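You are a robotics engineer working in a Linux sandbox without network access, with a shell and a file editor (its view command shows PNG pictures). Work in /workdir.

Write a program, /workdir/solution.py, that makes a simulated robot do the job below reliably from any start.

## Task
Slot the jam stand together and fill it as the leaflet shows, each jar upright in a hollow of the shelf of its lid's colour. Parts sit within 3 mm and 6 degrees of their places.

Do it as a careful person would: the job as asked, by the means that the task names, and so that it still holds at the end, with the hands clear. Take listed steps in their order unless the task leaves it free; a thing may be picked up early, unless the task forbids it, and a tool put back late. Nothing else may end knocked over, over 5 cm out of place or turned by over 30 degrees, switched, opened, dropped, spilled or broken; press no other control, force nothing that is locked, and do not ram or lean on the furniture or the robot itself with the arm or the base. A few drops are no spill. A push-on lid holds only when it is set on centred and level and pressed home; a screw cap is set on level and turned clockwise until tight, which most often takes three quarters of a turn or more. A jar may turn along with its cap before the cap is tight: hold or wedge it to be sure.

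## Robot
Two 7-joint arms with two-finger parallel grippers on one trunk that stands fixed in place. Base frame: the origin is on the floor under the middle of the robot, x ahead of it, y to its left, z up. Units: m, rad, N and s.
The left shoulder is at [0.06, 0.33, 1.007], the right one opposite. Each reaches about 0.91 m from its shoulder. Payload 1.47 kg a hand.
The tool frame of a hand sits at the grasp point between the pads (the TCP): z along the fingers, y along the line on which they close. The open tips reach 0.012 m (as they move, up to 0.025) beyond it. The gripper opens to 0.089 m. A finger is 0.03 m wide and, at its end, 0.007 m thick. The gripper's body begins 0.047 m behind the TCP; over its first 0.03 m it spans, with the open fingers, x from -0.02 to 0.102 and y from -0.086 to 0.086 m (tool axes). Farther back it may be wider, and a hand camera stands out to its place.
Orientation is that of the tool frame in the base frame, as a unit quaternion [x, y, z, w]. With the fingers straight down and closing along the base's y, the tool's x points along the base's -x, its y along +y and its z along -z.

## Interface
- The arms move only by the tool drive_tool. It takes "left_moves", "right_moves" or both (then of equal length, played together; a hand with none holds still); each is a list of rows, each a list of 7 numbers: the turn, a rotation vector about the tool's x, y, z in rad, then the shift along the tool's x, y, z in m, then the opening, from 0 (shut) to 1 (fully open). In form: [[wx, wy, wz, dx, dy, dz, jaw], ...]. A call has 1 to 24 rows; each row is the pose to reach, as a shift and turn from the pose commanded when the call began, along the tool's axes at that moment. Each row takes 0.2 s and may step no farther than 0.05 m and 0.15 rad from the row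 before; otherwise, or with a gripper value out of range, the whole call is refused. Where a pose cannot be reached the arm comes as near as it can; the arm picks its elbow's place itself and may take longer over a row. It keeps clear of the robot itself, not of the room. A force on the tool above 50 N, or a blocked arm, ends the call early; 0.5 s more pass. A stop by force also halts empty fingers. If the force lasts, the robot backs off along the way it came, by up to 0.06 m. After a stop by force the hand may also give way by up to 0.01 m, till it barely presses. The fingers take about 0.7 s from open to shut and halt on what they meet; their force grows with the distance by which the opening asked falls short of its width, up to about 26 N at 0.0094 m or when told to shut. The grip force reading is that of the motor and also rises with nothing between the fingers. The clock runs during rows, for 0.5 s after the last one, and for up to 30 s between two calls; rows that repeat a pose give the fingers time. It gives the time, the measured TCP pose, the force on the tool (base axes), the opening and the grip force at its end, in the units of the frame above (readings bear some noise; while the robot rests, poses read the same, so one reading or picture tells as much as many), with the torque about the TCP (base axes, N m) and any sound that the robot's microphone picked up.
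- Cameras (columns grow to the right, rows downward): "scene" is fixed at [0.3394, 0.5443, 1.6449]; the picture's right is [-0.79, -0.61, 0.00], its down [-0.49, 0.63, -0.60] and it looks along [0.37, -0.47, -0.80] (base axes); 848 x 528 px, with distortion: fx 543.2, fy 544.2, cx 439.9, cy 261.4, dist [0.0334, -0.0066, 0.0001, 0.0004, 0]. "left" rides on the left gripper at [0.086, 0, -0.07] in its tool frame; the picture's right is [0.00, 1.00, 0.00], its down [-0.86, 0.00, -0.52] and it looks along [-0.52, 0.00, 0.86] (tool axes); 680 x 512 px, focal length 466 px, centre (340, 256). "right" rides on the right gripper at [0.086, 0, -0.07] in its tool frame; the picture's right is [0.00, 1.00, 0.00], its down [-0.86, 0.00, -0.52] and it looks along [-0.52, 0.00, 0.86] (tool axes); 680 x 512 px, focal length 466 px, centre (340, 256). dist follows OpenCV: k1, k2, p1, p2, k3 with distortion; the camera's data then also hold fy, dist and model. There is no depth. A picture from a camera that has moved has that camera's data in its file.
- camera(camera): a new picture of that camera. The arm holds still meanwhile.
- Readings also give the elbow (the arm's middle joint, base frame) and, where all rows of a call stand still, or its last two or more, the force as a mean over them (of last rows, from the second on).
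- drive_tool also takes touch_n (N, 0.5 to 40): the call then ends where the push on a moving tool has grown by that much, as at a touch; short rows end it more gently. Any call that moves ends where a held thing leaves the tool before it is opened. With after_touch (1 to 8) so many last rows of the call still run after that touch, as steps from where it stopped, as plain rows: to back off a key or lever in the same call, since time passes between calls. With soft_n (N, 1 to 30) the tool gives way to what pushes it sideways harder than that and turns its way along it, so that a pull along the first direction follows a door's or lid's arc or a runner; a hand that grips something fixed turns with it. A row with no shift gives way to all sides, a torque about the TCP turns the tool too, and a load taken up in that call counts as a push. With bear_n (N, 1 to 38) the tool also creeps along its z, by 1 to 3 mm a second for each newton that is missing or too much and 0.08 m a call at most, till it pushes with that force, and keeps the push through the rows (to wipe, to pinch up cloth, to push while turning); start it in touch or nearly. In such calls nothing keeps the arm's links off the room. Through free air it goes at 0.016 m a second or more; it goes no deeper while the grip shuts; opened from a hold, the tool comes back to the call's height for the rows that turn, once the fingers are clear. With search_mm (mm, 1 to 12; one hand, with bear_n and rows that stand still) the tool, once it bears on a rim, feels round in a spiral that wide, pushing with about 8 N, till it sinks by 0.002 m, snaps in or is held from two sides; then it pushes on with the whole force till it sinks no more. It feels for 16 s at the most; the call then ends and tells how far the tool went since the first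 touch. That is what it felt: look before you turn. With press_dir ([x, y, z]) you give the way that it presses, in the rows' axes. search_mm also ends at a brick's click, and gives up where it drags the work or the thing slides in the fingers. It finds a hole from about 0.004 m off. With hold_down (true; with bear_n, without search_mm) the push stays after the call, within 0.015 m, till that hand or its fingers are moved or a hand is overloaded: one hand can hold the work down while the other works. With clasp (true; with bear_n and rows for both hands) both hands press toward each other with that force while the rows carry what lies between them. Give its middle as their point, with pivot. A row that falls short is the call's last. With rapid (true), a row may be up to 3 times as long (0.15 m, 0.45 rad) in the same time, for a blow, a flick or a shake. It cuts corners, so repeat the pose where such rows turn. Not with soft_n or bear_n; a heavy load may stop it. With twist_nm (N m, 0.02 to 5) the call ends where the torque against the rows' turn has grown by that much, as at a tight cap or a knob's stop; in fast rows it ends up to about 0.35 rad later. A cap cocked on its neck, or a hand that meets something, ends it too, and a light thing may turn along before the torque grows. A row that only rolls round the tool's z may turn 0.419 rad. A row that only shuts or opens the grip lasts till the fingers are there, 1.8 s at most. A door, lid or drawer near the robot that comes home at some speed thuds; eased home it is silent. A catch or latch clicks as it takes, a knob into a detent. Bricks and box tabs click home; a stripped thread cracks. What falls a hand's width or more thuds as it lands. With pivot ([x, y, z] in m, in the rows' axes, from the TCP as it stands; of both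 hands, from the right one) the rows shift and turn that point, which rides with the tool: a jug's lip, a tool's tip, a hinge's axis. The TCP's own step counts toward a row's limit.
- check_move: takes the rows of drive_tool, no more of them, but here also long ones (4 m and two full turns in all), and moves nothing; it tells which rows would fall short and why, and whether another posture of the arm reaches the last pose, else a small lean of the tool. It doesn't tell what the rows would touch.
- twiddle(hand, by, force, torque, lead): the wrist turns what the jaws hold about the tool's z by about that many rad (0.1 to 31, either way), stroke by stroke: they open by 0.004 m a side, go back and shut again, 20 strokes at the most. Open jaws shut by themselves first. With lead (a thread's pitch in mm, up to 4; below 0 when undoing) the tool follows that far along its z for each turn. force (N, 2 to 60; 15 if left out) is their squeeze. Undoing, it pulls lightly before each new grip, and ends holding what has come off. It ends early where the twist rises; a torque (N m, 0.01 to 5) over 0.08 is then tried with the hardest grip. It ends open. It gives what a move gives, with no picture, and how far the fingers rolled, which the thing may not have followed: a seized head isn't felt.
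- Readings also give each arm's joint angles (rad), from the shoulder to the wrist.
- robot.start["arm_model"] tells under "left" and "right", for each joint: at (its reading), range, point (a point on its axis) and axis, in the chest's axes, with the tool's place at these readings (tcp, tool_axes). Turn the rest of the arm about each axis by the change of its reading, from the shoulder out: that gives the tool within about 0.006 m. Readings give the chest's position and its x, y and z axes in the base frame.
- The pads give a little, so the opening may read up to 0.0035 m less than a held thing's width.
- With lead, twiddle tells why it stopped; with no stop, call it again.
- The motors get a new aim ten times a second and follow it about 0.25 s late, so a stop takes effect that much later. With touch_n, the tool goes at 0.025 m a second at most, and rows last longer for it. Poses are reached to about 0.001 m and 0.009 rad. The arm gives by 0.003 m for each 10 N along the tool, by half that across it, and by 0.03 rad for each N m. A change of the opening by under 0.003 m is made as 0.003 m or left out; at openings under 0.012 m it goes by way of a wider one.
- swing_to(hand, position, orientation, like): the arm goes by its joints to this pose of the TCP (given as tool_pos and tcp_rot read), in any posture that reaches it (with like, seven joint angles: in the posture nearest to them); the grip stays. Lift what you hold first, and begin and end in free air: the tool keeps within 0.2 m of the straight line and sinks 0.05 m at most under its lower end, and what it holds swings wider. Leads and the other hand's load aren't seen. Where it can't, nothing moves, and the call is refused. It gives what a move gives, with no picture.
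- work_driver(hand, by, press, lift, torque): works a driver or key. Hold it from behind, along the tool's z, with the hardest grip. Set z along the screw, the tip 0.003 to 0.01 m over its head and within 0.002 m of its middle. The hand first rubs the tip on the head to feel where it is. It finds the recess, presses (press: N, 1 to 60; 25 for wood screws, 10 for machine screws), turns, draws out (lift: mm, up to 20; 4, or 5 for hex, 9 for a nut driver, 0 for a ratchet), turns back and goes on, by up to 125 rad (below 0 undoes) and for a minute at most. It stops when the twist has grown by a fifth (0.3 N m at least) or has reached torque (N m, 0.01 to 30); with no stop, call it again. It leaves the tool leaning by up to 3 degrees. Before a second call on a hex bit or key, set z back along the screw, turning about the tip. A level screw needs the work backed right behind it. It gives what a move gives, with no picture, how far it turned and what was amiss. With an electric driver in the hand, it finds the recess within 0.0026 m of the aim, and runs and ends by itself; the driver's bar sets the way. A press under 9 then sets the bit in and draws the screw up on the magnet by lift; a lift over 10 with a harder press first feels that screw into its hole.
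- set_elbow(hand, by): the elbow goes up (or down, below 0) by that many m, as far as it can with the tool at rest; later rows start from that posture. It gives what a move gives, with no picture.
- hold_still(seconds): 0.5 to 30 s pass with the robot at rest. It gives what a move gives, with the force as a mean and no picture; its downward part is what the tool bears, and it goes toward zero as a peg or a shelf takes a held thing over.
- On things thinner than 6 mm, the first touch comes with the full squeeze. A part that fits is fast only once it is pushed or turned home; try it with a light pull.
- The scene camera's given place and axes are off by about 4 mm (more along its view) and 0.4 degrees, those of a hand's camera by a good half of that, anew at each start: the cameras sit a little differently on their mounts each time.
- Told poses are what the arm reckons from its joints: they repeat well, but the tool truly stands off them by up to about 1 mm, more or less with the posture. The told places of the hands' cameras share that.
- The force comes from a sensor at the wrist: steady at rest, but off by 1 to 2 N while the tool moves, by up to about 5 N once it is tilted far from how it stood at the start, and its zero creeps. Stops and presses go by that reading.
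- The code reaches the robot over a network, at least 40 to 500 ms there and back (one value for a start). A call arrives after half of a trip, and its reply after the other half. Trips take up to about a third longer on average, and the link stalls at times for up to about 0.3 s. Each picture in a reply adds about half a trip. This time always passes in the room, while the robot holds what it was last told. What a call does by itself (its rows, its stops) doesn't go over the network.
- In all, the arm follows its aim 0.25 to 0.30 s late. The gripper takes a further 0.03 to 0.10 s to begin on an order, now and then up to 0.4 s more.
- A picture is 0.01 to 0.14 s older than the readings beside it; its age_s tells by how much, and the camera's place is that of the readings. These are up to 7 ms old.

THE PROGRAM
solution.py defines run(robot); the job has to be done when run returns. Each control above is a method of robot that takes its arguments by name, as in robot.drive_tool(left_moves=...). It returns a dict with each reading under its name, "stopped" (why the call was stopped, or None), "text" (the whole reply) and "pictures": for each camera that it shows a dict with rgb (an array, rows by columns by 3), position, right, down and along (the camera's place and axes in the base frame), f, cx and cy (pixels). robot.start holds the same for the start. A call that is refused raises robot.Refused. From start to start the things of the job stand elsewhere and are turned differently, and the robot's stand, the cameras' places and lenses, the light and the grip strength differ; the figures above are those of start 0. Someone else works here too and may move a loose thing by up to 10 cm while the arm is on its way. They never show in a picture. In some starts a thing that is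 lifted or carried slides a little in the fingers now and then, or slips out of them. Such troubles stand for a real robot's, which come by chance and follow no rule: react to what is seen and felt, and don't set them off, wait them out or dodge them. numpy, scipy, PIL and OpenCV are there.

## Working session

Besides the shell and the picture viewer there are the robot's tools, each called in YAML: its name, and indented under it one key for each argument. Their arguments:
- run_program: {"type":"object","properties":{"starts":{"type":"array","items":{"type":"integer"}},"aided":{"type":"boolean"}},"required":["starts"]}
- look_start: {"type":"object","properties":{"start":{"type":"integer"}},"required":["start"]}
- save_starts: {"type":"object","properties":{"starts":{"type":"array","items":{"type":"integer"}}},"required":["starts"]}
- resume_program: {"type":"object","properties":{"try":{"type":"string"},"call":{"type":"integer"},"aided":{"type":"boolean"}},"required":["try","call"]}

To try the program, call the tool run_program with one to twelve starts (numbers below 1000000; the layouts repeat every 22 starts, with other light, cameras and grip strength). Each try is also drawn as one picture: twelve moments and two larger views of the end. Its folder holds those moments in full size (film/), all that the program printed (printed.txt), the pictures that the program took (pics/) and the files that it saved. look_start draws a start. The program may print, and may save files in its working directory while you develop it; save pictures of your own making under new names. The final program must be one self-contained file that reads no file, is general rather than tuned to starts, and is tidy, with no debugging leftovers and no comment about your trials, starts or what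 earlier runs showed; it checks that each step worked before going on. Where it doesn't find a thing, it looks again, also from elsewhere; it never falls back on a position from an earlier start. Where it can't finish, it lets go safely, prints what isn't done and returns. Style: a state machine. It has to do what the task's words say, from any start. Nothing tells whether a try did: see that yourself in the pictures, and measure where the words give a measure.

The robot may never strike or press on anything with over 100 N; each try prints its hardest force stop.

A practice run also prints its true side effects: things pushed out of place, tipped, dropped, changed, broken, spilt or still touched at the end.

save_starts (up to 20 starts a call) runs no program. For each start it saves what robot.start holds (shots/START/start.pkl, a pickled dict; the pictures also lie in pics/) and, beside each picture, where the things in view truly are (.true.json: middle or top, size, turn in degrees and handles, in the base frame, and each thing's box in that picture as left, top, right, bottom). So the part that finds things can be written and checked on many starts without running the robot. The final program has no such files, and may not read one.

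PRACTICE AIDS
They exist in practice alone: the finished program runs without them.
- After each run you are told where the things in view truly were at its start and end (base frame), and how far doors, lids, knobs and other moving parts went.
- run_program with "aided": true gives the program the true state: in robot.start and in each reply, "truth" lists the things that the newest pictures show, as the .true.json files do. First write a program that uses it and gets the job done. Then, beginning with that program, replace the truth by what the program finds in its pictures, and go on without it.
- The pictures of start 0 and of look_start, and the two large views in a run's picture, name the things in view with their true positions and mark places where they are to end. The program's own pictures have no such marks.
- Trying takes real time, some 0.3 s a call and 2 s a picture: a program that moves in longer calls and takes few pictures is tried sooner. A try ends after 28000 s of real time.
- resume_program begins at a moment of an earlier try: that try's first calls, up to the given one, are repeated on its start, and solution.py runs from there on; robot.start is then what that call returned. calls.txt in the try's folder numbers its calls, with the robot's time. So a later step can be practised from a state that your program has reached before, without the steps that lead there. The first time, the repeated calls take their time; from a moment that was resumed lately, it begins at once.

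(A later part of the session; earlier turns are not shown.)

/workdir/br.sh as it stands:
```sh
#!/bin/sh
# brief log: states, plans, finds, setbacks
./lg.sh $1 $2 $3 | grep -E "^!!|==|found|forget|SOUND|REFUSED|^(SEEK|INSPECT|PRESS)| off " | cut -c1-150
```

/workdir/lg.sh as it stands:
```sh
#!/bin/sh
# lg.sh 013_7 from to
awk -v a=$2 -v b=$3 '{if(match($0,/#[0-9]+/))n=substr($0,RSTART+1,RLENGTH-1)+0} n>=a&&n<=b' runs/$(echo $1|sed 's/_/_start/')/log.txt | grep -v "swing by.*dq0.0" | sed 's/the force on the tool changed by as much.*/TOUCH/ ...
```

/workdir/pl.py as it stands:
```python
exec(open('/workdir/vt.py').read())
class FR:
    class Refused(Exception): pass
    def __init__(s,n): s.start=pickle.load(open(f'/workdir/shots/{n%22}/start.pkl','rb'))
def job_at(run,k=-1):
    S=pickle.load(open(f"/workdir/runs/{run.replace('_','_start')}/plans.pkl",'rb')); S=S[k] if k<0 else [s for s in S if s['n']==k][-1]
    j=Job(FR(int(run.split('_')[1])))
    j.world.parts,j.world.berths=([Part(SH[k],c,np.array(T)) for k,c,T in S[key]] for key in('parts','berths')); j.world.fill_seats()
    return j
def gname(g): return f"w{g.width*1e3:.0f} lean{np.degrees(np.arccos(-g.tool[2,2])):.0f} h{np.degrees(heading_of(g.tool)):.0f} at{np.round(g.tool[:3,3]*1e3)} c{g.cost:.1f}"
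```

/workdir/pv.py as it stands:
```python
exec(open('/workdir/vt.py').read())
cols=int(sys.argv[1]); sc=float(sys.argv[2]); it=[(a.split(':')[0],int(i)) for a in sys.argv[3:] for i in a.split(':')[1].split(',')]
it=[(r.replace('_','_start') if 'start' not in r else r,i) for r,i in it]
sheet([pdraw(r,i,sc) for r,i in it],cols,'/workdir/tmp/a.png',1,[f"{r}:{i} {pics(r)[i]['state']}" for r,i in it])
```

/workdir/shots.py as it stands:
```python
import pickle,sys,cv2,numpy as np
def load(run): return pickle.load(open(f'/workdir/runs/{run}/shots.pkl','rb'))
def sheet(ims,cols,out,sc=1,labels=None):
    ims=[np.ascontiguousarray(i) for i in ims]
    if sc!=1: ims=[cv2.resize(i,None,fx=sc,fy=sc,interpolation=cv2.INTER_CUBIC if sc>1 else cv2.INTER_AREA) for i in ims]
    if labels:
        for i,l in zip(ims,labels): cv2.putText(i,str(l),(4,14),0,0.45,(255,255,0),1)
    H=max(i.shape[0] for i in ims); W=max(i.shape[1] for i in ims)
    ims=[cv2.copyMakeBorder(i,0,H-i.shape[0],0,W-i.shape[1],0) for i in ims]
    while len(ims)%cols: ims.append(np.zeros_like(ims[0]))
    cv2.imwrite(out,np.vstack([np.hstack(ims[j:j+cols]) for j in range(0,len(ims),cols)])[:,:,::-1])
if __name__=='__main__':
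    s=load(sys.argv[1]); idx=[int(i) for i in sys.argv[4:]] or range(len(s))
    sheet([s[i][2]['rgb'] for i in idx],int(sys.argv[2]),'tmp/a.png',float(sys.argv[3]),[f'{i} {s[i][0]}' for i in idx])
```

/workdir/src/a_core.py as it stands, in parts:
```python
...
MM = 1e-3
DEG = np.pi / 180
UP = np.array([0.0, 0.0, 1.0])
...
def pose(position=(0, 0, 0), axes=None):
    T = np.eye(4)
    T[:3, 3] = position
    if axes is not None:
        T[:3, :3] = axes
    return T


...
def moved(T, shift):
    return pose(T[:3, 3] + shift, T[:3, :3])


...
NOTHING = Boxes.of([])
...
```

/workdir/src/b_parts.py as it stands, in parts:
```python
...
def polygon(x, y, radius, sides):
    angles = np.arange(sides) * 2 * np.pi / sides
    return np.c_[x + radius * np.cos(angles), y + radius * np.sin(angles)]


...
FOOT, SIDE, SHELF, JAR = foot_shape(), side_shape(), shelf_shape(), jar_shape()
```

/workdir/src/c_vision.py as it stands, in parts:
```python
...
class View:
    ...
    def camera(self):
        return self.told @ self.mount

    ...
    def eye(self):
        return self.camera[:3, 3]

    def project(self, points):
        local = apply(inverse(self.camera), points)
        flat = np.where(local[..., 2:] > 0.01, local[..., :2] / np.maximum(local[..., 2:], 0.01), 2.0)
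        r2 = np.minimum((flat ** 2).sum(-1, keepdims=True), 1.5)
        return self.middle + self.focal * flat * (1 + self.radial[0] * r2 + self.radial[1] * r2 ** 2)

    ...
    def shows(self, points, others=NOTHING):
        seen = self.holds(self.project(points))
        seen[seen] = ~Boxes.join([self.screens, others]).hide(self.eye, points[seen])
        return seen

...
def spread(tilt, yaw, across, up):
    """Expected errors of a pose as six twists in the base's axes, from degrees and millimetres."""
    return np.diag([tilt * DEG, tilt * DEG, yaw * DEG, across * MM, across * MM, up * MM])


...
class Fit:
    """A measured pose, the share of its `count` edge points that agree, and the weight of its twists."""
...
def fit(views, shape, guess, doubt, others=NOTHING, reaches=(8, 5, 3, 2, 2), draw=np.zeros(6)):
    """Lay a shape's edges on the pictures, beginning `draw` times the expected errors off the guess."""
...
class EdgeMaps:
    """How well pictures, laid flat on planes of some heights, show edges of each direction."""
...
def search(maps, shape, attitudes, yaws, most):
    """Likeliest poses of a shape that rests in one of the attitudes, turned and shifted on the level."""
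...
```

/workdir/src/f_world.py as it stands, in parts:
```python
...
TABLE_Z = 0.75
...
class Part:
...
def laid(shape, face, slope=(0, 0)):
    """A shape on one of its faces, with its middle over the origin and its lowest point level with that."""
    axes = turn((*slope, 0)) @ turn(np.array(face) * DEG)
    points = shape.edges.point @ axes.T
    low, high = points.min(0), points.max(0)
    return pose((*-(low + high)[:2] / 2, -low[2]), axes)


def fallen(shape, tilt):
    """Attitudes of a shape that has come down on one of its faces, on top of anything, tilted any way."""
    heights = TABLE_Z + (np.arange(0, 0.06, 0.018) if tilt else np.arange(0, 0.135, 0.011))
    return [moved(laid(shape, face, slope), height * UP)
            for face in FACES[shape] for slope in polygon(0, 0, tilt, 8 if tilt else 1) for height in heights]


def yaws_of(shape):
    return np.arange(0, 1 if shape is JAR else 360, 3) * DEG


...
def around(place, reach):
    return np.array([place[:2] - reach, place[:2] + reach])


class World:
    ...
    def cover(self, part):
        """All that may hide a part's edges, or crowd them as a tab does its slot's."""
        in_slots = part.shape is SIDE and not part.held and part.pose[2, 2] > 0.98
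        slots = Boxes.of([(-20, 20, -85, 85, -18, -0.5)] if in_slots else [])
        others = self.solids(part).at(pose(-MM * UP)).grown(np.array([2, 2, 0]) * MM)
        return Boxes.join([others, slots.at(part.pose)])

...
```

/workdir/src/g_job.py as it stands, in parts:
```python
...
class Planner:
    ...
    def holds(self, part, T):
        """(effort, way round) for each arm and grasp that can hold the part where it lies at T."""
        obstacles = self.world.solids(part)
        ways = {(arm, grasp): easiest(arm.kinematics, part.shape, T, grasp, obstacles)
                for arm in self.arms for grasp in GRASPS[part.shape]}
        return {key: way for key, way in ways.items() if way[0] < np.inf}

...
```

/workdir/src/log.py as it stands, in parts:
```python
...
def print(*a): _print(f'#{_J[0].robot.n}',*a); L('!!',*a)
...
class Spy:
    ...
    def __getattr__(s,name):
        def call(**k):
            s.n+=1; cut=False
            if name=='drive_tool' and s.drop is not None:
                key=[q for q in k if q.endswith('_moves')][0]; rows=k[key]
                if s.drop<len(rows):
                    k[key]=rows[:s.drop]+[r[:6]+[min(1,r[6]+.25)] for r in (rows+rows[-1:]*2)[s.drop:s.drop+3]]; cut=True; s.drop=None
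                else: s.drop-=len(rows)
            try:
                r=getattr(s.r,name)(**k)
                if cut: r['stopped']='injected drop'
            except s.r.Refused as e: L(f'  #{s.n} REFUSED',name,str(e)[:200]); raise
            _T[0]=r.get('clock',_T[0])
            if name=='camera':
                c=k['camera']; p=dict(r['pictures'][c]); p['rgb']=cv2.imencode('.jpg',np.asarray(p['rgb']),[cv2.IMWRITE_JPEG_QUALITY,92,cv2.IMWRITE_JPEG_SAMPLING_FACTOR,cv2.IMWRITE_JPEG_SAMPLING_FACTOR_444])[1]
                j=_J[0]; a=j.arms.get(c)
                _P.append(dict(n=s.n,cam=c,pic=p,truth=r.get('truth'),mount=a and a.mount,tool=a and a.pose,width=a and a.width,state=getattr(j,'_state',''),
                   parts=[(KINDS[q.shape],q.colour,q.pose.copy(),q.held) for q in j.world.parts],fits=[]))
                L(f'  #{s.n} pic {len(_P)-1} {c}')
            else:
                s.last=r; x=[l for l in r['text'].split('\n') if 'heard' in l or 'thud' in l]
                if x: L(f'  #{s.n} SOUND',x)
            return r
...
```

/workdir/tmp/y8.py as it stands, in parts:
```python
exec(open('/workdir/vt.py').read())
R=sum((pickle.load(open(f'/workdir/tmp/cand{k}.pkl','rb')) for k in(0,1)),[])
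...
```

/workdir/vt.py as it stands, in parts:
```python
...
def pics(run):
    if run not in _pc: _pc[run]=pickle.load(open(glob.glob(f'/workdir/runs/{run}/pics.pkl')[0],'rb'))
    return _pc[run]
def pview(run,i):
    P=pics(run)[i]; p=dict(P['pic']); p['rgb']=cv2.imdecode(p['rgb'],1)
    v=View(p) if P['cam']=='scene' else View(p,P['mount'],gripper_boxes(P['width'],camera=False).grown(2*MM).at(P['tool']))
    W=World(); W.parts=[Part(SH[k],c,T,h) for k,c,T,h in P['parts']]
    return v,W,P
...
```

run_program:
  starts: [13,14,17,21,10,0]
  aided: true

```text
start 13: the program ran to its end; ended at 425 s after 173 calls; force stops 0; side effects: none; picture: runs/017_start13/film.png
truly, at the start (base frame, m): slate foot middle [0.634, 0.011, 0.76], turned -77.0 degrees; stepped side middle [0.603, 0.249, 0.815], turned -75.0 degrees; stepped side middle [0.615, 0.206, 0.815], turned -75.0 degrees; red jar shelf middle [0.559, 0.411, 0.768], turned 15.0 degrees; red jam jar middle [0.619, -0.171, 0.776], turned -77.0 degrees; red jam jar middle [0.698, -0.272, 0.776], turned -117.0 degrees; red jam jar middle [0.737, -0.203, 0.776], turned -157.0 degrees; orange jar shelf middle [0.535, 0.496, 0.768], turned 15.0 degrees; orange jam jar middle [0.632, -0.228, 0.776], turned -37.0 degrees; orange jam jar middle [0.672, -0.159, 0.776], turned -77.0 degrees; orange jam jar middle [0.751, -0.259, 0.776], turned -117.0 degrees; purple jar shelf middle [0.582, 0.326, 0.768], turned 15.0 degrees; purple jam jar middle [0.646, -0.284, 0.776], turned 3.0 degrees; purple jam jar middle [0.685, -0.215, 0.776], turned -37.0 degrees; purple jam jar middle [0.724, -0.146, 0.776], turned -77.0 degrees; copper hopper middle [0.315, -0.806, 0.773], turned 148.0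 degrees
truly, at the end (base frame, m): slate foot middle [0.634, 0.011, 0.76], turned -77.0 degrees; stepped side middle [0.656, -0.083, 0.817], turned -77.0 degrees; stepped side middle [0.612, 0.105, 0.817], turned -77.0 degrees; red jar shelf middle [0.559, 0.411, 0.768], turned 15.0 degrees; red jam jar middle [0.619, -0.171, 0.776], turned -77.0 degrees; red jam jar middle [0.698, -0.272, 0.776], turned -117.0 degrees; red jam jar middle [0.737, -0.203, 0.776], turned -157.0 degrees; orange jar shelf middle [0.535, 0.496, 0.768], turned 15.0 degrees; orange jam jar middle [0.632, -0.228, 0.776], turned -37.0 degrees; orange jam jar middle [0.672, -0.159, 0.776], turned -77.0 degrees; orange jam jar middle [0.751, -0.259, 0.776], turned -117.0 degrees; purple jar shelf middle [0.592, 0.038, 0.805], turned -44.0 degrees; purple jam jar middle [0.646, -0.284, 0.776], turned 3.0 degrees; purple jam jar middle [0.685, -0.215, 0.776], turned -37.0 degrees; purple jam jar middle [0.724, -0.146, 0.776], turned -77.0 degrees
#143 CARRY: the part left the fingers
#172 Not done: still to be put in: purple shelf, orange shelf, red shelf, purple jar, purple jar, purple jar, orange jar, orange jar, orange jar, red jar, red jar, red jar
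#173 t 423.8 MB 462

start 14: the program ran to its end; ended at 629 s after 268 calls; force stops 0; side effects: none; picture: runs/017_start14/film.png
truly, at the start (base frame, m): slate foot middle [0.604, -0.141, 0.76], turned -100.0 degrees; stepped side middle [0.597, 0.105, 0.815], turned -98.0 degrees; stepped side middle [0.591, 0.061, 0.815], turned -98.0 degrees; red jar shelf middle [0.621, 0.272, 0.768], turned -8.0 degrees; red jam jar middle [0.461, -0.307, 0.776], turned -99.0 degrees; red jam jar middle [0.495, -0.43, 0.776], turned -139.0 degrees; red jam jar middle [0.558, -0.381, 0.776], turned -179.0 degrees; orange jar shelf middle [0.634, 0.359, 0.768], turned -8.0 degrees; orange jam jar middle [0.451, -0.364, 0.776], turned -59.0 degrees; orange jam jar middle [0.514, -0.316, 0.776], turned -99.0 degrees; orange jam jar middle [0.548, -0.439, 0.776], turned -139.0 degrees; purple jar shelf middle [0.608, 0.184, 0.768], turned -8.0 degrees; purple jam jar middle [0.442, -0.421, 0.776], turned -19.0 degrees; purple jam jar middle [0.505, -0.373, 0.776], turned -59.0 degrees; purple jam jar middle [0.567, -0.324, 0.776], turned -99.0 degrees; rimmed jar board middle [0.505, -0.373, 0.756], turned -99.0 degrees
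truly, at the end (base frame, m): slate foot middle [0.604, -0.141, 0.76], turned -100.0 degrees; stepped side middle [0.587, -0.235, 0.817], turned -100.0 degrees; stepped side middle [0.621, -0.046, 0.816], turned -100.0 degrees; red jar shelf middle [0.489, 0.018, 0.768], turned 42.0 degrees; red jam jar middle [0.461, -0.307, 0.776], turned -99.0 degrees; red jam jar middle [0.495, -0.43, 0.776], turned -139.0 degrees; red jam jar middle [0.558, -0.381, 0.776], turned -179.0 degrees; orange jar shelf middle [0.604, -0.141, 0.839], turned 80.0 degrees; orange jam jar middle [0.451, -0.364, 0.776], turned -59.0 degrees; orange jam jar middle [0.514, -0.316, 0.776], turned -99.0 degrees; orange jam jar middle [0.548, -0.439, 0.776], turned -139.0 degrees; purple jar shelf middle [0.664, -0.151, 0.868], turned 80.0 degrees; purple jam jar middle [0.442, -0.421, 0.776], turned -19.0 degrees; purple jam jar middle [0.505, -0.373, 0.776], turned -59.0 degrees; purple jam jar middle [0.567, -0.324, 0.776], turned -99.0 degrees
#104 CARRY: the part left the fingers
#169 CARRY: the part left the fingers
#230 CARRY: the part left the fingers
#267 Not done: still to be put in: red shelf, purple jar, purple jar, purple jar, orange jar, orange jar, orange jar, red jar, red jar, red jar
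#268 t 629.1 MB 466

start 17: the program ran to its end; ended at 425 s after 208 calls; force stops 0; side effects: rack shelf strawberry is still touched; picture: runs/017_start17/film.png
truly, at the start (base frame, m): slate foot middle [0.619, 0.006, 0.76], turned -85.0 degrees; stepped side middle [0.558, 0.219, 0.815], turned -77.0 degrees; stepped side middle [0.568, 0.175, 0.815], turned -77.0 degrees; red jar shelf middle [0.521, 0.382, 0.768], turned 13.0 degrees; red jam jar middle [0.475, -0.206, 0.776], turned -87.0 degrees; red jam jar middle [0.535, -0.319, 0.776], turned -127.0 degrees; red jam jar middle [0.586, -0.258, 0.776], turned -167.0 degrees; orange jar shelf middle [0.502, 0.468, 0.768], turned 13.0 degrees; orange jam jar middle [0.478, -0.264, 0.776], turned -47.0 degrees; orange jam jar middle [0.529, -0.203, 0.776], turned -87.0 degrees; orange jam jar middle [0.589, -0.316, 0.776], turned -127.0 degrees; purple jar shelf middle [0.54, 0.297, 0.768], turned 13.0 degrees; purple jam jar middle [0.481, -0.322, 0.776], turned -7.0 degrees; purple jam jar middle [0.532, -0.261, 0.776], turned -47.0 degrees; purple jam jar middle [0.583, -0.2, 0.776], turned -87.0 degrees; rimmed jar board middle [0.532, -0.261, 0.756], turned -87.0 degrees
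truly, at the end (base frame, m): slate foot middle [0.619, 0.006, 0.76], turned -85.0 degrees; stepped side middle [0.61, 0.102, 0.817], turned -85.0 degrees; stepped side middle [0.628, -0.09, 0.817], turned -84.0 degrees; red jar shelf middle [0.521, 0.383, 0.787], turned 13.0 degrees; red jam jar middle [0.475, -0.206, 0.776], turned -87.0 degrees; red jam jar middle [0.535, -0.319, 0.776], turned -127.0 degrees; red jam jar middle [0.586, -0.258, 0.776], turned -167.0 degrees; orange jar shelf middle [0.619, 0.006, 0.839], turned -85.0 degrees; orange jam jar middle [0.478, -0.264, 0.776], turned -47.0 degrees; orange jam jar middle [0.529, -0.203, 0.776], turned -87.0 degrees; orange jam jar middle [0.589, -0.316, 0.776], turned -127.0 degrees; purple jam jar middle [0.481, -0.322, 0.776], turned -7.0 degrees; purple jam jar middle [0.532, -0.261, 0.776], turned -47.0 degrees; purple jam jar middle [0.583, -0.2, 0.776], turned -87.0 degrees; ribbed parts board middle [0.532, 0.334, 0.759], turned -77.0 degrees; wooden tray middle [0.832, 0.485, 0.757], turned -94.0 degrees
#99 CARRY: the part left the fingers
#151 CARRY: the part left the fingers
Traceback (most recent call last):
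  File "solution.py", line 1866, in run
    j.run(); [j.robot.camera(camera=c) for c in ('scene',)]
    ~~~~~^^
  File "solution.py", line 1405, in run
    state = getattr(self, state.name.lower())()
  File "solution.py", line 1809, in g
    return after(f,self,*a,**k)
  File "solution.py", line 1846, in after
    r=f(self); t=self.transfer
  File "solution.py", line 1626, in carry
    view = self.look_at(move.arm, self.seat_pose(0.06), world.stand() if move.seat else [move.part])
  File "solution.py", line 1466, in look_at
    self.travel(arm, best)
    ~~~~~~~~~~~^^^^^^^^^^^
  File "solution.py", line 1435, in travel
    arm.drive(route(arm.kinematics, arm.aim, goal, *self.body(arm)))
    ~~~~~~~~~^^^^^^^^^^^^^^^^^^^^^^^^^^^^^^^^^^^^^^^^^^^^^^^^^^^^^^^
  File "solution.py", line 1809, in g
    return after(f,self,*a,**k)
  File "solution.py", line 1815, in _drive
    try: return f(self,wp,*a,**k)
                ~^^^^^^^^^^^^^^^^
  File "solution.py", line 900, in drive
    reply = self.robot.drive_tool(**{f"{self.hand}_moves": rows}, **touch)
  File "solution.py", line 1791, in call
    r=getattr(s.r,name)(**k)
Refused: the rows must be a list of 1 to 24 entries
#208 t 424.4 MB 461

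start 21: the program ran to its end; ended at 1525 s after 654 calls; force stops 0; side effects: jam blueberry2 was dropped, not set down; rack shelf blueberry was dropped, not set down; jam blueberry1 was dropped, not set down; picture: runs/017_start21/film.png
truly, at the start (base frame, m): slate foot middle [0.631, -0.149, 0.76], turned -95.0 degrees; stepped side middle [0.705, 0.056, 0.815], turned -90.0 degrees; stepped side middle [0.704, 0.011, 0.815], turned -90.0 degrees; red jar shelf middle [0.706, 0.224, 0.768], turned 0.0 degrees; red jam jar middle [0.575, -0.326, 0.776], turned -98.0 degrees; red jam jar middle [0.613, -0.448, 0.776], turned -138.0 degrees; red jam jar middle [0.674, -0.398, 0.776], turned -178.0 degrees; orange jar shelf middle [0.707, 0.312, 0.768], turned 0.0 degrees; orange jam jar middle [0.567, -0.383, 0.776], turned -58.0 degrees; orange jam jar middle [0.628, -0.333, 0.776], turned -98.0 degrees; orange jam jar middle [0.666, -0.455, 0.776], turned -138.0 degrees; purple jar shelf middle [0.706, 0.136, 0.768], turned 0.0 degrees; purple jam jar middle [0.559, -0.44, 0.776], turned -18.0 degrees; purple jam jar middle [0.62, -0.39, 0.776], turned -58.0 degrees; purple jam jar middle [0.682, -0.34, 0.776], turned -98.0 degrees; rimmed jar board middle [0.62, -0.39, 0.756], turned -98.0 degrees
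truly, at the end (base frame, m): slate foot middle [0.631, -0.149, 0.76], turned -95.0 degrees; stepped side middle [0.623, -0.245, 0.817], turned -94.0 degrees; stepped side middle [0.638, -0.053, 0.816], turned -95.0 degrees; red jar shelf middle [0.57, -0.144, 0.811], turned 86.0 degrees; red jam jar middle [0.575, -0.325, 0.776], turned -98.0 degrees; red jam jar middle [0.614, -0.447, 0.776], turned -138.0 degrees; red jam jar middle [0.67, -0.411, 0.776], turned -165.0 degrees; orange jar shelf middle [0.631, -0.149, 0.839], turned -95.0 degrees; orange jam jar middle [0.567, -0.382, 0.776], turned -57.0 degrees; orange jam jar middle [0.628, -0.333, 0.776], turned -98.0 degrees; orange jam jar middle [0.667, -0.456, 0.776], turned -138.0 degrees; purple jar shelf middle [0.691, -0.154, 0.867], turned 85.0 degrees; purple jam jar middle [0.692, -0.154, 0.887], turned -37.0 degrees; purple jam jar middle [0.687, -0.212, 0.887], turned 157.0 degrees; purple jam jar middle [0.684, -0.364, 0.773], turned 154.0 degrees
#70 press [('2.6', 'side', -3)]
#127 CARRY: the part left the fingers
#191 CARRY: the part left the fingers
#255 CARRY: the part left the fingers
#315 CARRY: the part left the fingers
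#361 CARRY: the part left the fingers
#653 Not done: still to be put in: purple jar, orange jar, orange jar, orange jar, red jar, red jar, red jar
#654 t 1524.4 MB 460

start 10: the program ran to its end; ended at 1740 s after 437 calls; force stops 0; side effects: none; picture: runs/017_start10/film.png
truly, at the start (base frame, m): slate foot middle [0.661, -0.234, 0.76], turned -94.0 degrees; stepped side middle [0.713, -0.017, 0.815], turned -103.0 degrees; stepped side middle [0.703, -0.061, 0.815], turned -103.0 degrees; red jar shelf middle [0.753, 0.146, 0.768], turned -13.0 degrees; red jam jar middle [0.558, -0.403, 0.776], turned -103.0 degrees; red jam jar middle [0.585, -0.528, 0.776], turned -143.0 degrees; red jam jar middle [0.651, -0.483, 0.776], turned 177.0 degrees; orange jar shelf middle [0.773, 0.232, 0.768], turned -13.0 degrees; orange jam jar middle [0.545, -0.459, 0.776], turned -63.0 degrees; orange jam jar middle [0.611, -0.415, 0.776], turned -103.0 degrees; orange jam jar middle [0.641, -0.552, 0.776], turned 79.0 degrees; purple jar shelf middle [0.732, 0.061, 0.768], turned -13.0 degrees; purple jam jar middle [0.532, -0.516, 0.776], turned -23.0 degrees; purple jam jar middle [0.598, -0.471, 0.776], turned -63.0 degrees; purple jam jar middle [0.663, -0.426, 0.776], turned -103.0 degrees; rimmed jar board middle [0.598, -0.471, 0.756], turned -103.0 degrees
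truly, at the end (base frame, m): slate foot middle [0.661, -0.234, 0.76], turned -94.0 degrees; stepped side middle [0.654, -0.33, 0.817], turned -94.0 degrees; stepped side middle [0.668, -0.137, 0.817], turned -94.0 degrees; red jar shelf middle [0.753, 0.146, 0.768], turned -13.0 degrees; red jam jar middle [0.558, -0.403, 0.776], turned -103.0 degrees; red jam jar middle [0.585, -0.528, 0.776], turned -143.0 degrees; red jam jar middle [0.651, -0.483, 0.776], turned 177.0 degrees; orange jar shelf middle [0.773, 0.232, 0.768], turned -13.0 degrees; orange jam jar middle [0.545, -0.459, 0.776], turned -63.0 degrees; orange jam jar middle [0.611, -0.415, 0.776], turned -103.0 degrees; orange jam jar middle [0.641, -0.552, 0.776], turned 79.0 degrees; purple jar shelf middle [0.713, -0.232, 0.83], turned 57.0 degrees; purple jam jar middle [0.532, -0.516, 0.776], turned -23.0 degrees; purple jam jar middle [0.598, -0.471, 0.776], turned -63.0 degrees; purple jam jar middle [0.663, -0.426, 0.776], turned -103.0 degrees
#70 press [('2.1', 'side', -3)]
#122 CARRY: the part left the fingers
#216 press [('1.9', 'side', 1)]
#233 press [('2.0', 'side', 1)]
#250 press [('1.8', 'side', 1)]
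#327 SEEK: the arm fell short
#436 Not done: still to be put in: purple shelf, orange shelf, red shelf, purple jar, purple jar, purple jar, orange jar, orange jar, orange jar, red jar, red jar, red jar
#437 t 1739.6 MB 447

start 0: the program ran to its end; ended at 375 s after 205 calls; force stops 0; side effects: none; picture: runs/017_start0/film.png
truly, at the start (base frame, m): slate foot middle [0.741, -0.071, 0.76], turned -13.0 degrees; stepped side middle [0.715, 0.163, 0.815], turned -99.0 degrees; stepped side middle [0.709, 0.119, 0.815], turned -99.0 degrees; red jar shelf middle [0.741, 0.329, 0.768], turned -9.0 degrees; red jam jar middle [0.632, -0.265, 0.776], turned -94.0 degrees; red jam jar middle [0.678, -0.384, 0.776], turned -134.0 degrees; red jam jar middle [0.736, -0.33, 0.776], turned -174.0 degrees; orange jar shelf middle [0.754, 0.416, 0.768], turned -9.0 degrees; orange jam jar middle [0.628, -0.323, 0.776], turned -54.0 degrees; orange jam jar middle [0.686, -0.268, 0.776], turned -94.0 degrees; orange jam jar middle [0.732, -0.388, 0.776], turned -134.0 degrees; purple jar shelf middle [0.727, 0.242, 0.768], turned -9.0 degrees; purple jam jar middle [0.625, -0.381, 0.776], turned -14.0 degrees; purple jam jar middle [0.682, -0.326, 0.776], turned -54.0 degrees; purple jam jar middle [0.746, -0.265, 0.776], turned -77.0 degrees; rimmed jar board middle [0.682, -0.326, 0.756], turned -94.0 degrees
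truly, at the end (base frame, m): slate foot middle [0.741, -0.071, 0.76], turned -13.0 degrees; stepped side middle [0.648, -0.049, 0.817], turned -13.0 degrees; stepped side middle [0.834, -0.093, 0.816], turned -13.0 degrees; red jar shelf middle [0.741, 0.329, 0.768], turned -9.0 degrees; red jam jar middle [0.632, -0.265, 0.776], turned -94.0 degrees; red jam jar middle [0.678, -0.384, 0.776], turned -134.0 degrees; red jam jar middle [0.736, -0.33, 0.776], turned -174.0 degrees; orange jar shelf middle [0.754, 0.416, 0.768], turned -9.0 degrees; orange jam jar middle [0.628, -0.323, 0.776], turned -54.0 degrees; orange jam jar middle [0.686, -0.268, 0.776], turned -94.0 degrees; orange jam jar middle [0.732, -0.388, 0.776], turned -134.0 degrees; purple jar shelf middle [0.746, 0.089, 0.769], turned -6.0 degrees; purple jam jar middle [0.625, -0.381, 0.776], turned -14.0 degrees; purple jam jar middle [0.682, -0.326, 0.776], turned -54.0 degrees; purple jam jar middle [0.746, -0.265, 0.776], turned -77.0 degrees
#174 CARRY: the part left the fingers
#184 SEEK: the arm fell short
#188 SEEK: the arm fell short
#204 Not done: still to be put in: purple shelf, orange shelf, red shelf, purple jar, purple jar, purple jar, orange jar, orange jar, orange jar, red jar, red jar, red jar
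#205 t 374.5 MB 423
```

```bash
cd /workdir && sed -i 's/\[s.drop:s.drop+3\]\]; cut=True/[s.drop:s.drop+3]]; k[key]=k[key][:24]; cut=True/' src/log.py; ./br.sh 017_13 140 156; echo; ./br.sh 017_14 228 248; echo; ./br.sh 017_10 120 150; echo; ./br.sh 017_0 150 205; for r in 13:143 14:230 10:122 0:174 21:361; do ./lg.sh 017_${r%:*} ${r#*:} $((${r#*:}+14)) | grep " pic " | tr '\n' ' '; echo; done
```

```text
!! CARRY: the part left the fingers
     forget purple shelf [676.3 61.2 932.2]
SEEK #145 t272
     found purple shelf at[592.9 39.9 800.8] z[16.3 40.3 -90.1]
     forget purple shelf [592.8 39.9 800.8]
SEEK #151 t286

!! CARRY: the part left the fingers
     forget red shelf [553.4 -60.0 875.8]
SEEK #232 t475
     found red shelf at[489.0 18.4 763.1] z[3.2 11.4 -99.3]
     forget red shelf [489.0 18.4 763.2]
SEEK #244 t498

!! CARRY: the part left the fingers
     forget purple shelf [719.1 -198.3 932.5]
SEEK #124 t237
SEEK #132 t254
SEEK #141 t303
SEEK #148 t347

  off si[0.1 1.0 0.7]
  == purple shelf left cost 0.6 lean 30 at[-2.5 0.0 17.3] w58 from[727.2 242.5 773.0] to[753.6 -11.5 872.3] 
!! CARRY: the part left the fingers
     forget purple shelf [751.2 0.6 932.3]
SEEK #176 t267
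     found purple shelf at[746.1 91.4 765.6] z[6.5 44.1 -89.5]
     forget purple shelf [745.9 91.5 765.4]
SEEK #182 t278
!! SEEK: the arm fell short
SEEK #186 t315
!! SEEK: the arm fell short
SEEK #190 t320
     found purple shelf at[745.5 91.3 765.6] z[6.8 44.2 -89.5]
     forget purple shelf [745.5 91.3 765.6]
!! Not done: still to be put in: purple shelf, orange shelf, red shelf, purple jar, purple jar, purple jar, orange jar, orange jar, orange jar, red ja
!! t 374.5 MB 423
  #147 pic 33 left   #149 pic 34 left   #151 pic 35 left   #155 pic 36 left   #157 pic 37 left 
  #238 pic 55 right   #240 pic 56 right   #244 pic 57 right 
  #126 pic 32 right   #128 pic 33 right   #132 pic 34 right   #135 pic 35 right 
  #178 pic 39 left   #180 pic 40 left   #182 pic 41 left 
  #366 pic 89 right   #368 pic 90 right   #372 pic 91 right   #375 pic 92 right 
```

```bash
cd /workdir && python3 pv.py 3 0.75 017_13:33,34 017_14:56 017_10:32,34 017_0:40 017_21:89,90,91
```

```text
(no output)
```

View /workdir/tmp/a.png

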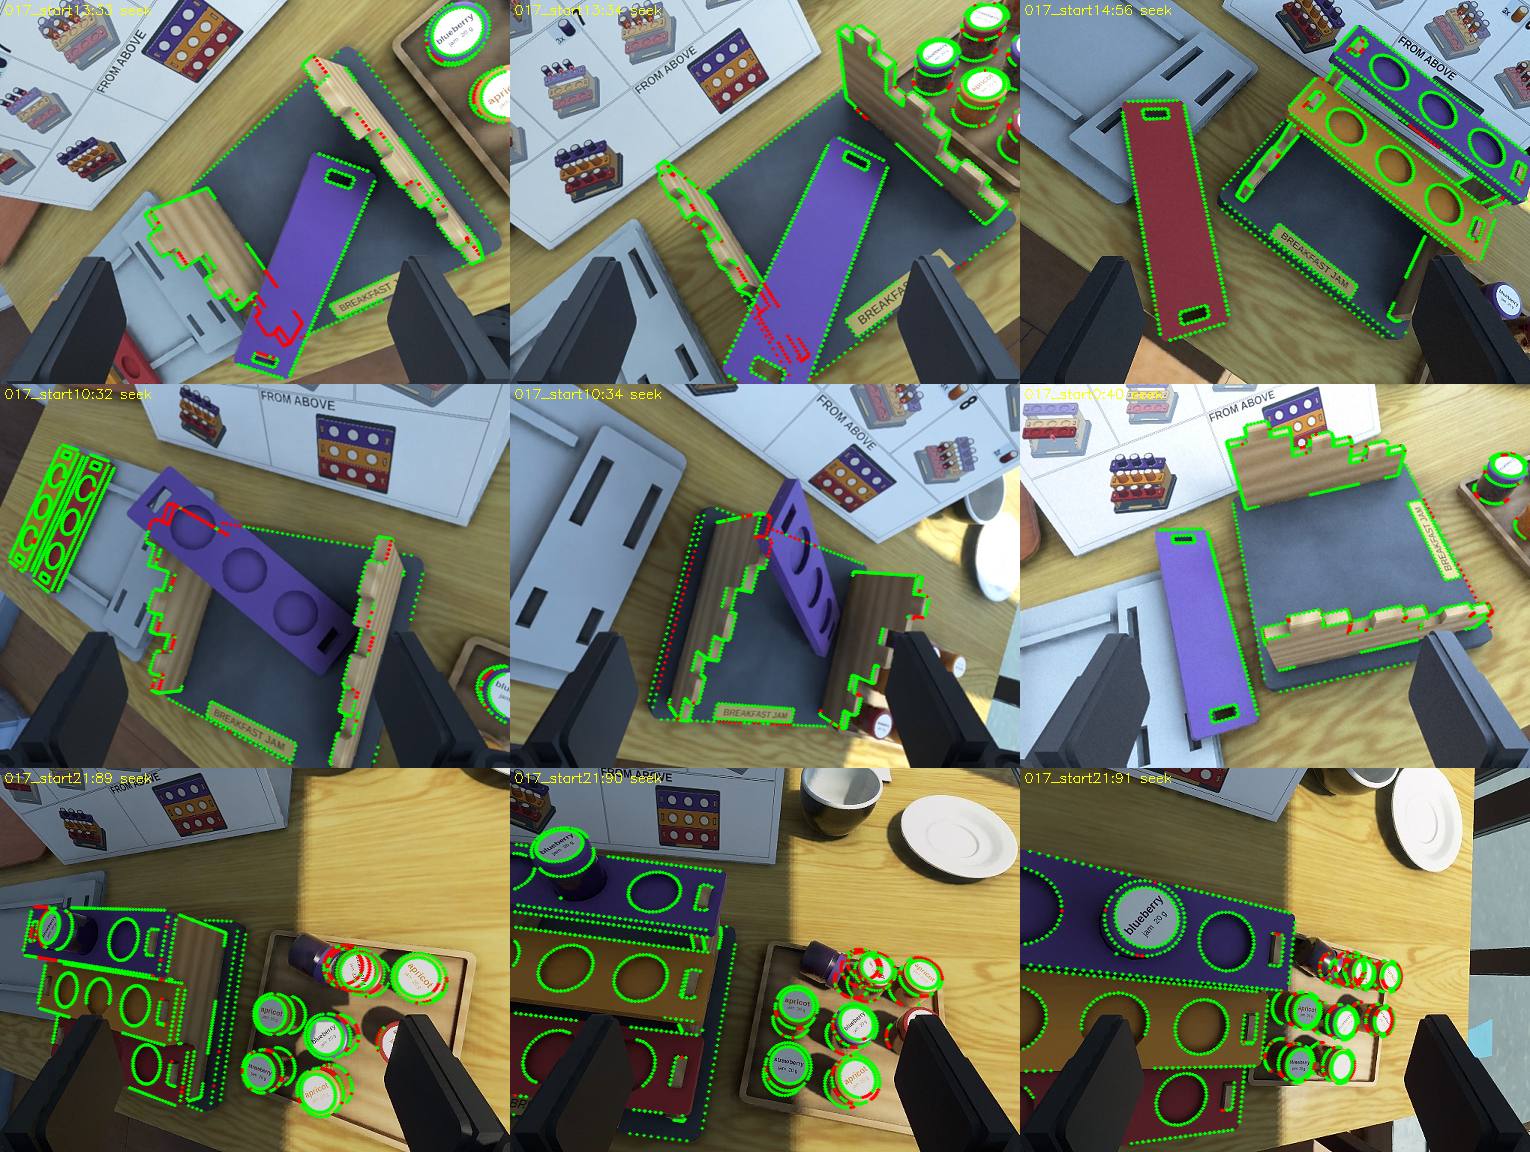

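```bash
cd /workdir; cat > tmp/z3.py <<'E'
exec(open('/workdir/vt.py').read())
run='017_start21'; P=pics(run); c=np.array([.684,-.364,.773]); ims=[];lab=[]
print([t for t in P[90]['truth'] if np.linalg.norm(np.subtract(t['centre'],c))<.01])
for i in range(89,125):
    v=pview(run,i)[0]; p=v.project(c); d=np.linalg.norm(v.eye-c)
    if v.shows(c[None])[0] and v.holds(p,40):
        r=.04*466/d; M=np.array([[r/150,0,p[0]-r],[0,r/150,p[1]-r]]); im=cv2.warpAffine(v.rgb,M,(300,300),flags=cv2.WARP_INVERSE_MAP|cv2.INTER_CUBIC)
        ims.append((np.clip(im/255,0,1)**.6*255).astype(np.uint8)); lab.append(f'{i} {d:.2f}')
sheet(ims[:10],5,'tmp/a.png',1,lab[:10])
E
python3 tmp/z3.py
```

```text
[{'name': 'purple jam jar', 'centre': [0.684, -0.364, 0.773], 'size': [0.038, 0.038, 0.042], 'yaw': 154.0, 'tilt': 90, 'foot_top_z': [0.747, 0.8]}]
```

View /workdir/tmp/a.png

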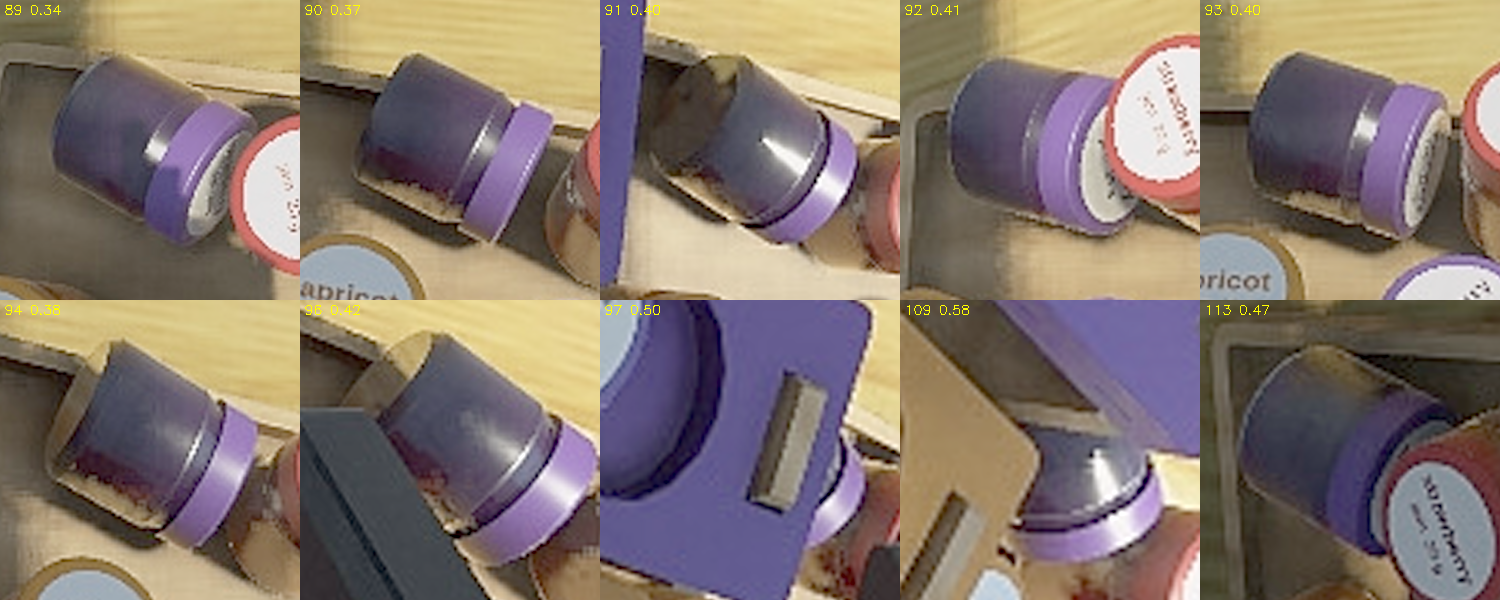

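```bash
cd /workdir && cat > tmp/z4.py <<'E'
exec(open('/workdir/pl.py').read())
def trips(run,lo,hi,c):
    P=pics(run); i=lo
    while i+2<min(hi,len(P)):
        if P[i]['state'] in('seek','inspect') and all(P[i+k]['state']==P[i]['state'] and P[i+k]['cam']==P[i]['cam'] for k in(1,2)):
            vs=[pview(run,i+k)[0] for k in range(3)]
            m=np.mean([v.eye+v.camera[:3,2]*(v.eye[2]-.8)/-v.camera[2,2] for v in vs],0)
            if np.linalg.norm((m-c)[:2])<.17: yield i,vs,m
            i+=3
        else: i+=1
if __name__=='__main__':
    run='017_start10'; c=np.array([.713,-.232,.83]); print([t for t in pics(run)[33]['truth'] if 'purple jar sh' in t['name']])
    for i,vs,m in list(trips(run,32,120,c))[:3]:
        W=pview(run,i)[1]; maps=EdgeMaps(vs,around(m,.2),4*MM,.16,NOTHING)
        for tilt in (32,45,58):
            t0=time.time(); G=search(maps,SHELF,fallen(SHELF,tilt*DEG),yaws_of(SHELF),24); t1=time.time(); out=[]
            for R in((6,4,3,2),(12,12,8,8,6,4,3,2)):
                F=[fit(vs,SHELF,T,spread(5,3,4,8),W.cover(Part(SHELF,None,T)),R) for T in G]; k=int(np.argmax([f.proof for f in F])); f=F[k]
                out.append(f'{k} s{f.support:.2f} n{f.count} d{np.linalg.norm(f.pose[:3,3]-c)*1e3:.0f} z{f.pose[2,:3]}')
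            print(i,tilt,out,f'{t1-t0:.0f}s {time.time()-t1:.0f}s',flush=True)
E
OMP_NUM_THREADS=1 python3 tmp/z4.py
```

```text
[{'name': 'purple jar shelf', 'centre': [0.713, -0.22, 0.833], 'size': [0.22, 0.058, 0.01], 'yaw': 59.0, 'tilt': 32, 'foot_top_z': [0.769, 0.897]}]
32 32 ['20 s0.16 n172 d194 z[-0.55  0.84  0.01]', '4 s0.20 n152 d268 z[-0.49  0.83 -0.25]'] 7s 3s
32 45 ['2 s0.69 n24 d259 z[ 0.5   0.7  -0.51]', '2 s0.27 n19 d259 z[ 0.49  0.77 -0.41]'] 5s 2s
32 58 ['13 s0.13 n72 d220 z[-0.84  0.55 -0.02]', '12 s0.64 n75 d214 z[-0.82  0.57  0.11]'] 4s 3s
35 32 ['12 s0.20 n148 d152 z[ 0.29  0.88 -0.36]', '12 s0.23 n105 d157 z[ 0.38  0.82 -0.44]'] 6s 2s
35 45 ['12 s0.00 n0 d132 z[-0.5  -0.5  -0.71]', '16 s0.47 n115 d98 z[ 0.51 -0.47 -0.72]'] 5s 2s
35 58 ['5 s0.26 n129 d168 z[-0.85  0.52 -0.  ]', '5 s0.26 n123 d166 z[-0.88  0.47  0.03]'] 4s 3s
59 32 ['17 s0.50 n544 d17 z[ 0.49 -0.02 -0.87]', '17 s0.79 n599 d15 z[ 0.48 -0.2  -0.85]'] 6s 3s
59 45 ['2 s0.28 n124 d241 z[-0.7   0.72  0.02]', '9 s0.33 n186 d241 z[-0.78  0.62 -0.  ]'] 5s 3s
59 58 ['0 s0.29 n274 d194 z[-0.83  0.56  0.01]', '1 s0.31 n184 d202 z[-0.9   0.43  0.  ]'] 4s 3s
```

```bash
cd /workdir && cat > tmp/z5.py <<'E'
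__name__='x'; exec(open('/workdir/tmp/z4.py').read())
run='017_start10'; c=np.array([.713,-.22,.835])
for i,vs,m in list(trips(run,32,120,c))[:3]:
    W=pview(run,i)[1]; maps=EdgeMaps(vs,around(m,.2),4*MM,.16,NOTHING)
    for tilt,n in ((32,8),(32,16),(28,16),(36,16)):
        A=[moved(laid(SHELF,(0,0,0),s),h*UP) for s in polygon(0,0,tilt*DEG,n) for h in TABLE_Z+np.arange(0,.06,.018)]
        t0=time.time(); G=search(maps,SHELF,A,yaws_of(SHELF),24); t1=time.time(); out=[]
        for R in((6,4,3,2),(12,12,8,8,6,4,3,2)):
            F=[fit(vs,SHELF,T,spread(5,3,4,8),W.cover(Part(SHELF,None,T)),R) for T in G] or [Fit(np.eye(4))]; k=int(np.argmax([f.proof for f in F])); f=F[k]
            out.append(f'{k}/{len(G)} s{f.support:.2f} n{f.count} d{np.linalg.norm(f.pose[:3,3]-c)*1e3:.0f} z{f.pose[2,:3]}')
        print(i,tilt,n,out,f'{t1-t0:.0f}s {time.time()-t1:.0f}s',flush=True)
E
OMP_NUM_THREADS=1 python3 tmp/z5.py
```

```text
32 32 8 ['0/9 s0.91 n1007 d4 z[0.49 0.21 0.85]', '0/9 s0.91 n1007 d4 z[0.49 0.21 0.85]'] 3s 1s
32 32 16 ['0/14 s0.91 n1007 d4 z[0.49 0.21 0.85]', '0/14 s0.91 n1007 d4 z[0.49 0.21 0.85]'] 3s 1s
32 28 16 ['5/15 s0.69 n783 d60 z[-0.49 -0.2   0.85]', '0/15 s0.91 n1007 d4 z[-0.49 -0.21  0.85]'] 3s 2s
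32 36 16 ['1/15 s0.00 n0 d244 z[-0.54  0.22  0.81]', '0/15 s0.91 n1007 d4 z[-0.49 -0.21  0.85]'] 3s 1s
35 32 8 ['0/11 s0.91 n967 d3 z[0.49 0.21 0.85]', '0/11 s0.91 n967 d3 z[0.49 0.21 0.85]'] 3s 1s
35 32 16 ['0/17 s0.91 n967 d3 z[-0.49 -0.21  0.85]', '0/17 s0.91 n967 d3 z[-0.49 -0.21  0.85]'] 3s 1s
35 28 16 ['2/19 s0.91 n968 d3 z[0.48 0.21 0.85]', '2/19 s0.91 n967 d3 z[0.49 0.21 0.85]'] 3s 2s
35 36 16 ['0/20 s0.91 n967 d3 z[-0.49 -0.21  0.85]', '0/20 s0.91 n967 d3 z[-0.49 -0.21  0.85]'] 3s 1s
59 32 8 ['0/6 s0.74 n1030 d3 z[0.48 0.2  0.85]', '0/6 s0.74 n1030 d3 z[0.48 0.2  0.85]'] 3s 1s
59 32 16 ['0/8 s0.74 n1030 d3 z[-0.48 -0.2   0.85]', '0/8 s0.74 n1030 d3 z[-0.48 -0.2   0.85]'] 3s 1s
59 28 16 ['0/9 s0.74 n1030 d3 z[-0.48 -0.2   0.85]', '0/9 s0.74 n1030 d3 z[-0.48 -0.2   0.85]'] 3s 2s
59 36 16 ['0/11 s0.74 n1030 d3 z[-0.48 -0.2   0.85]', '0/11 s0.74 n1030 d3 z[-0.48 -0.2   0.85]'] 3s 1s
```

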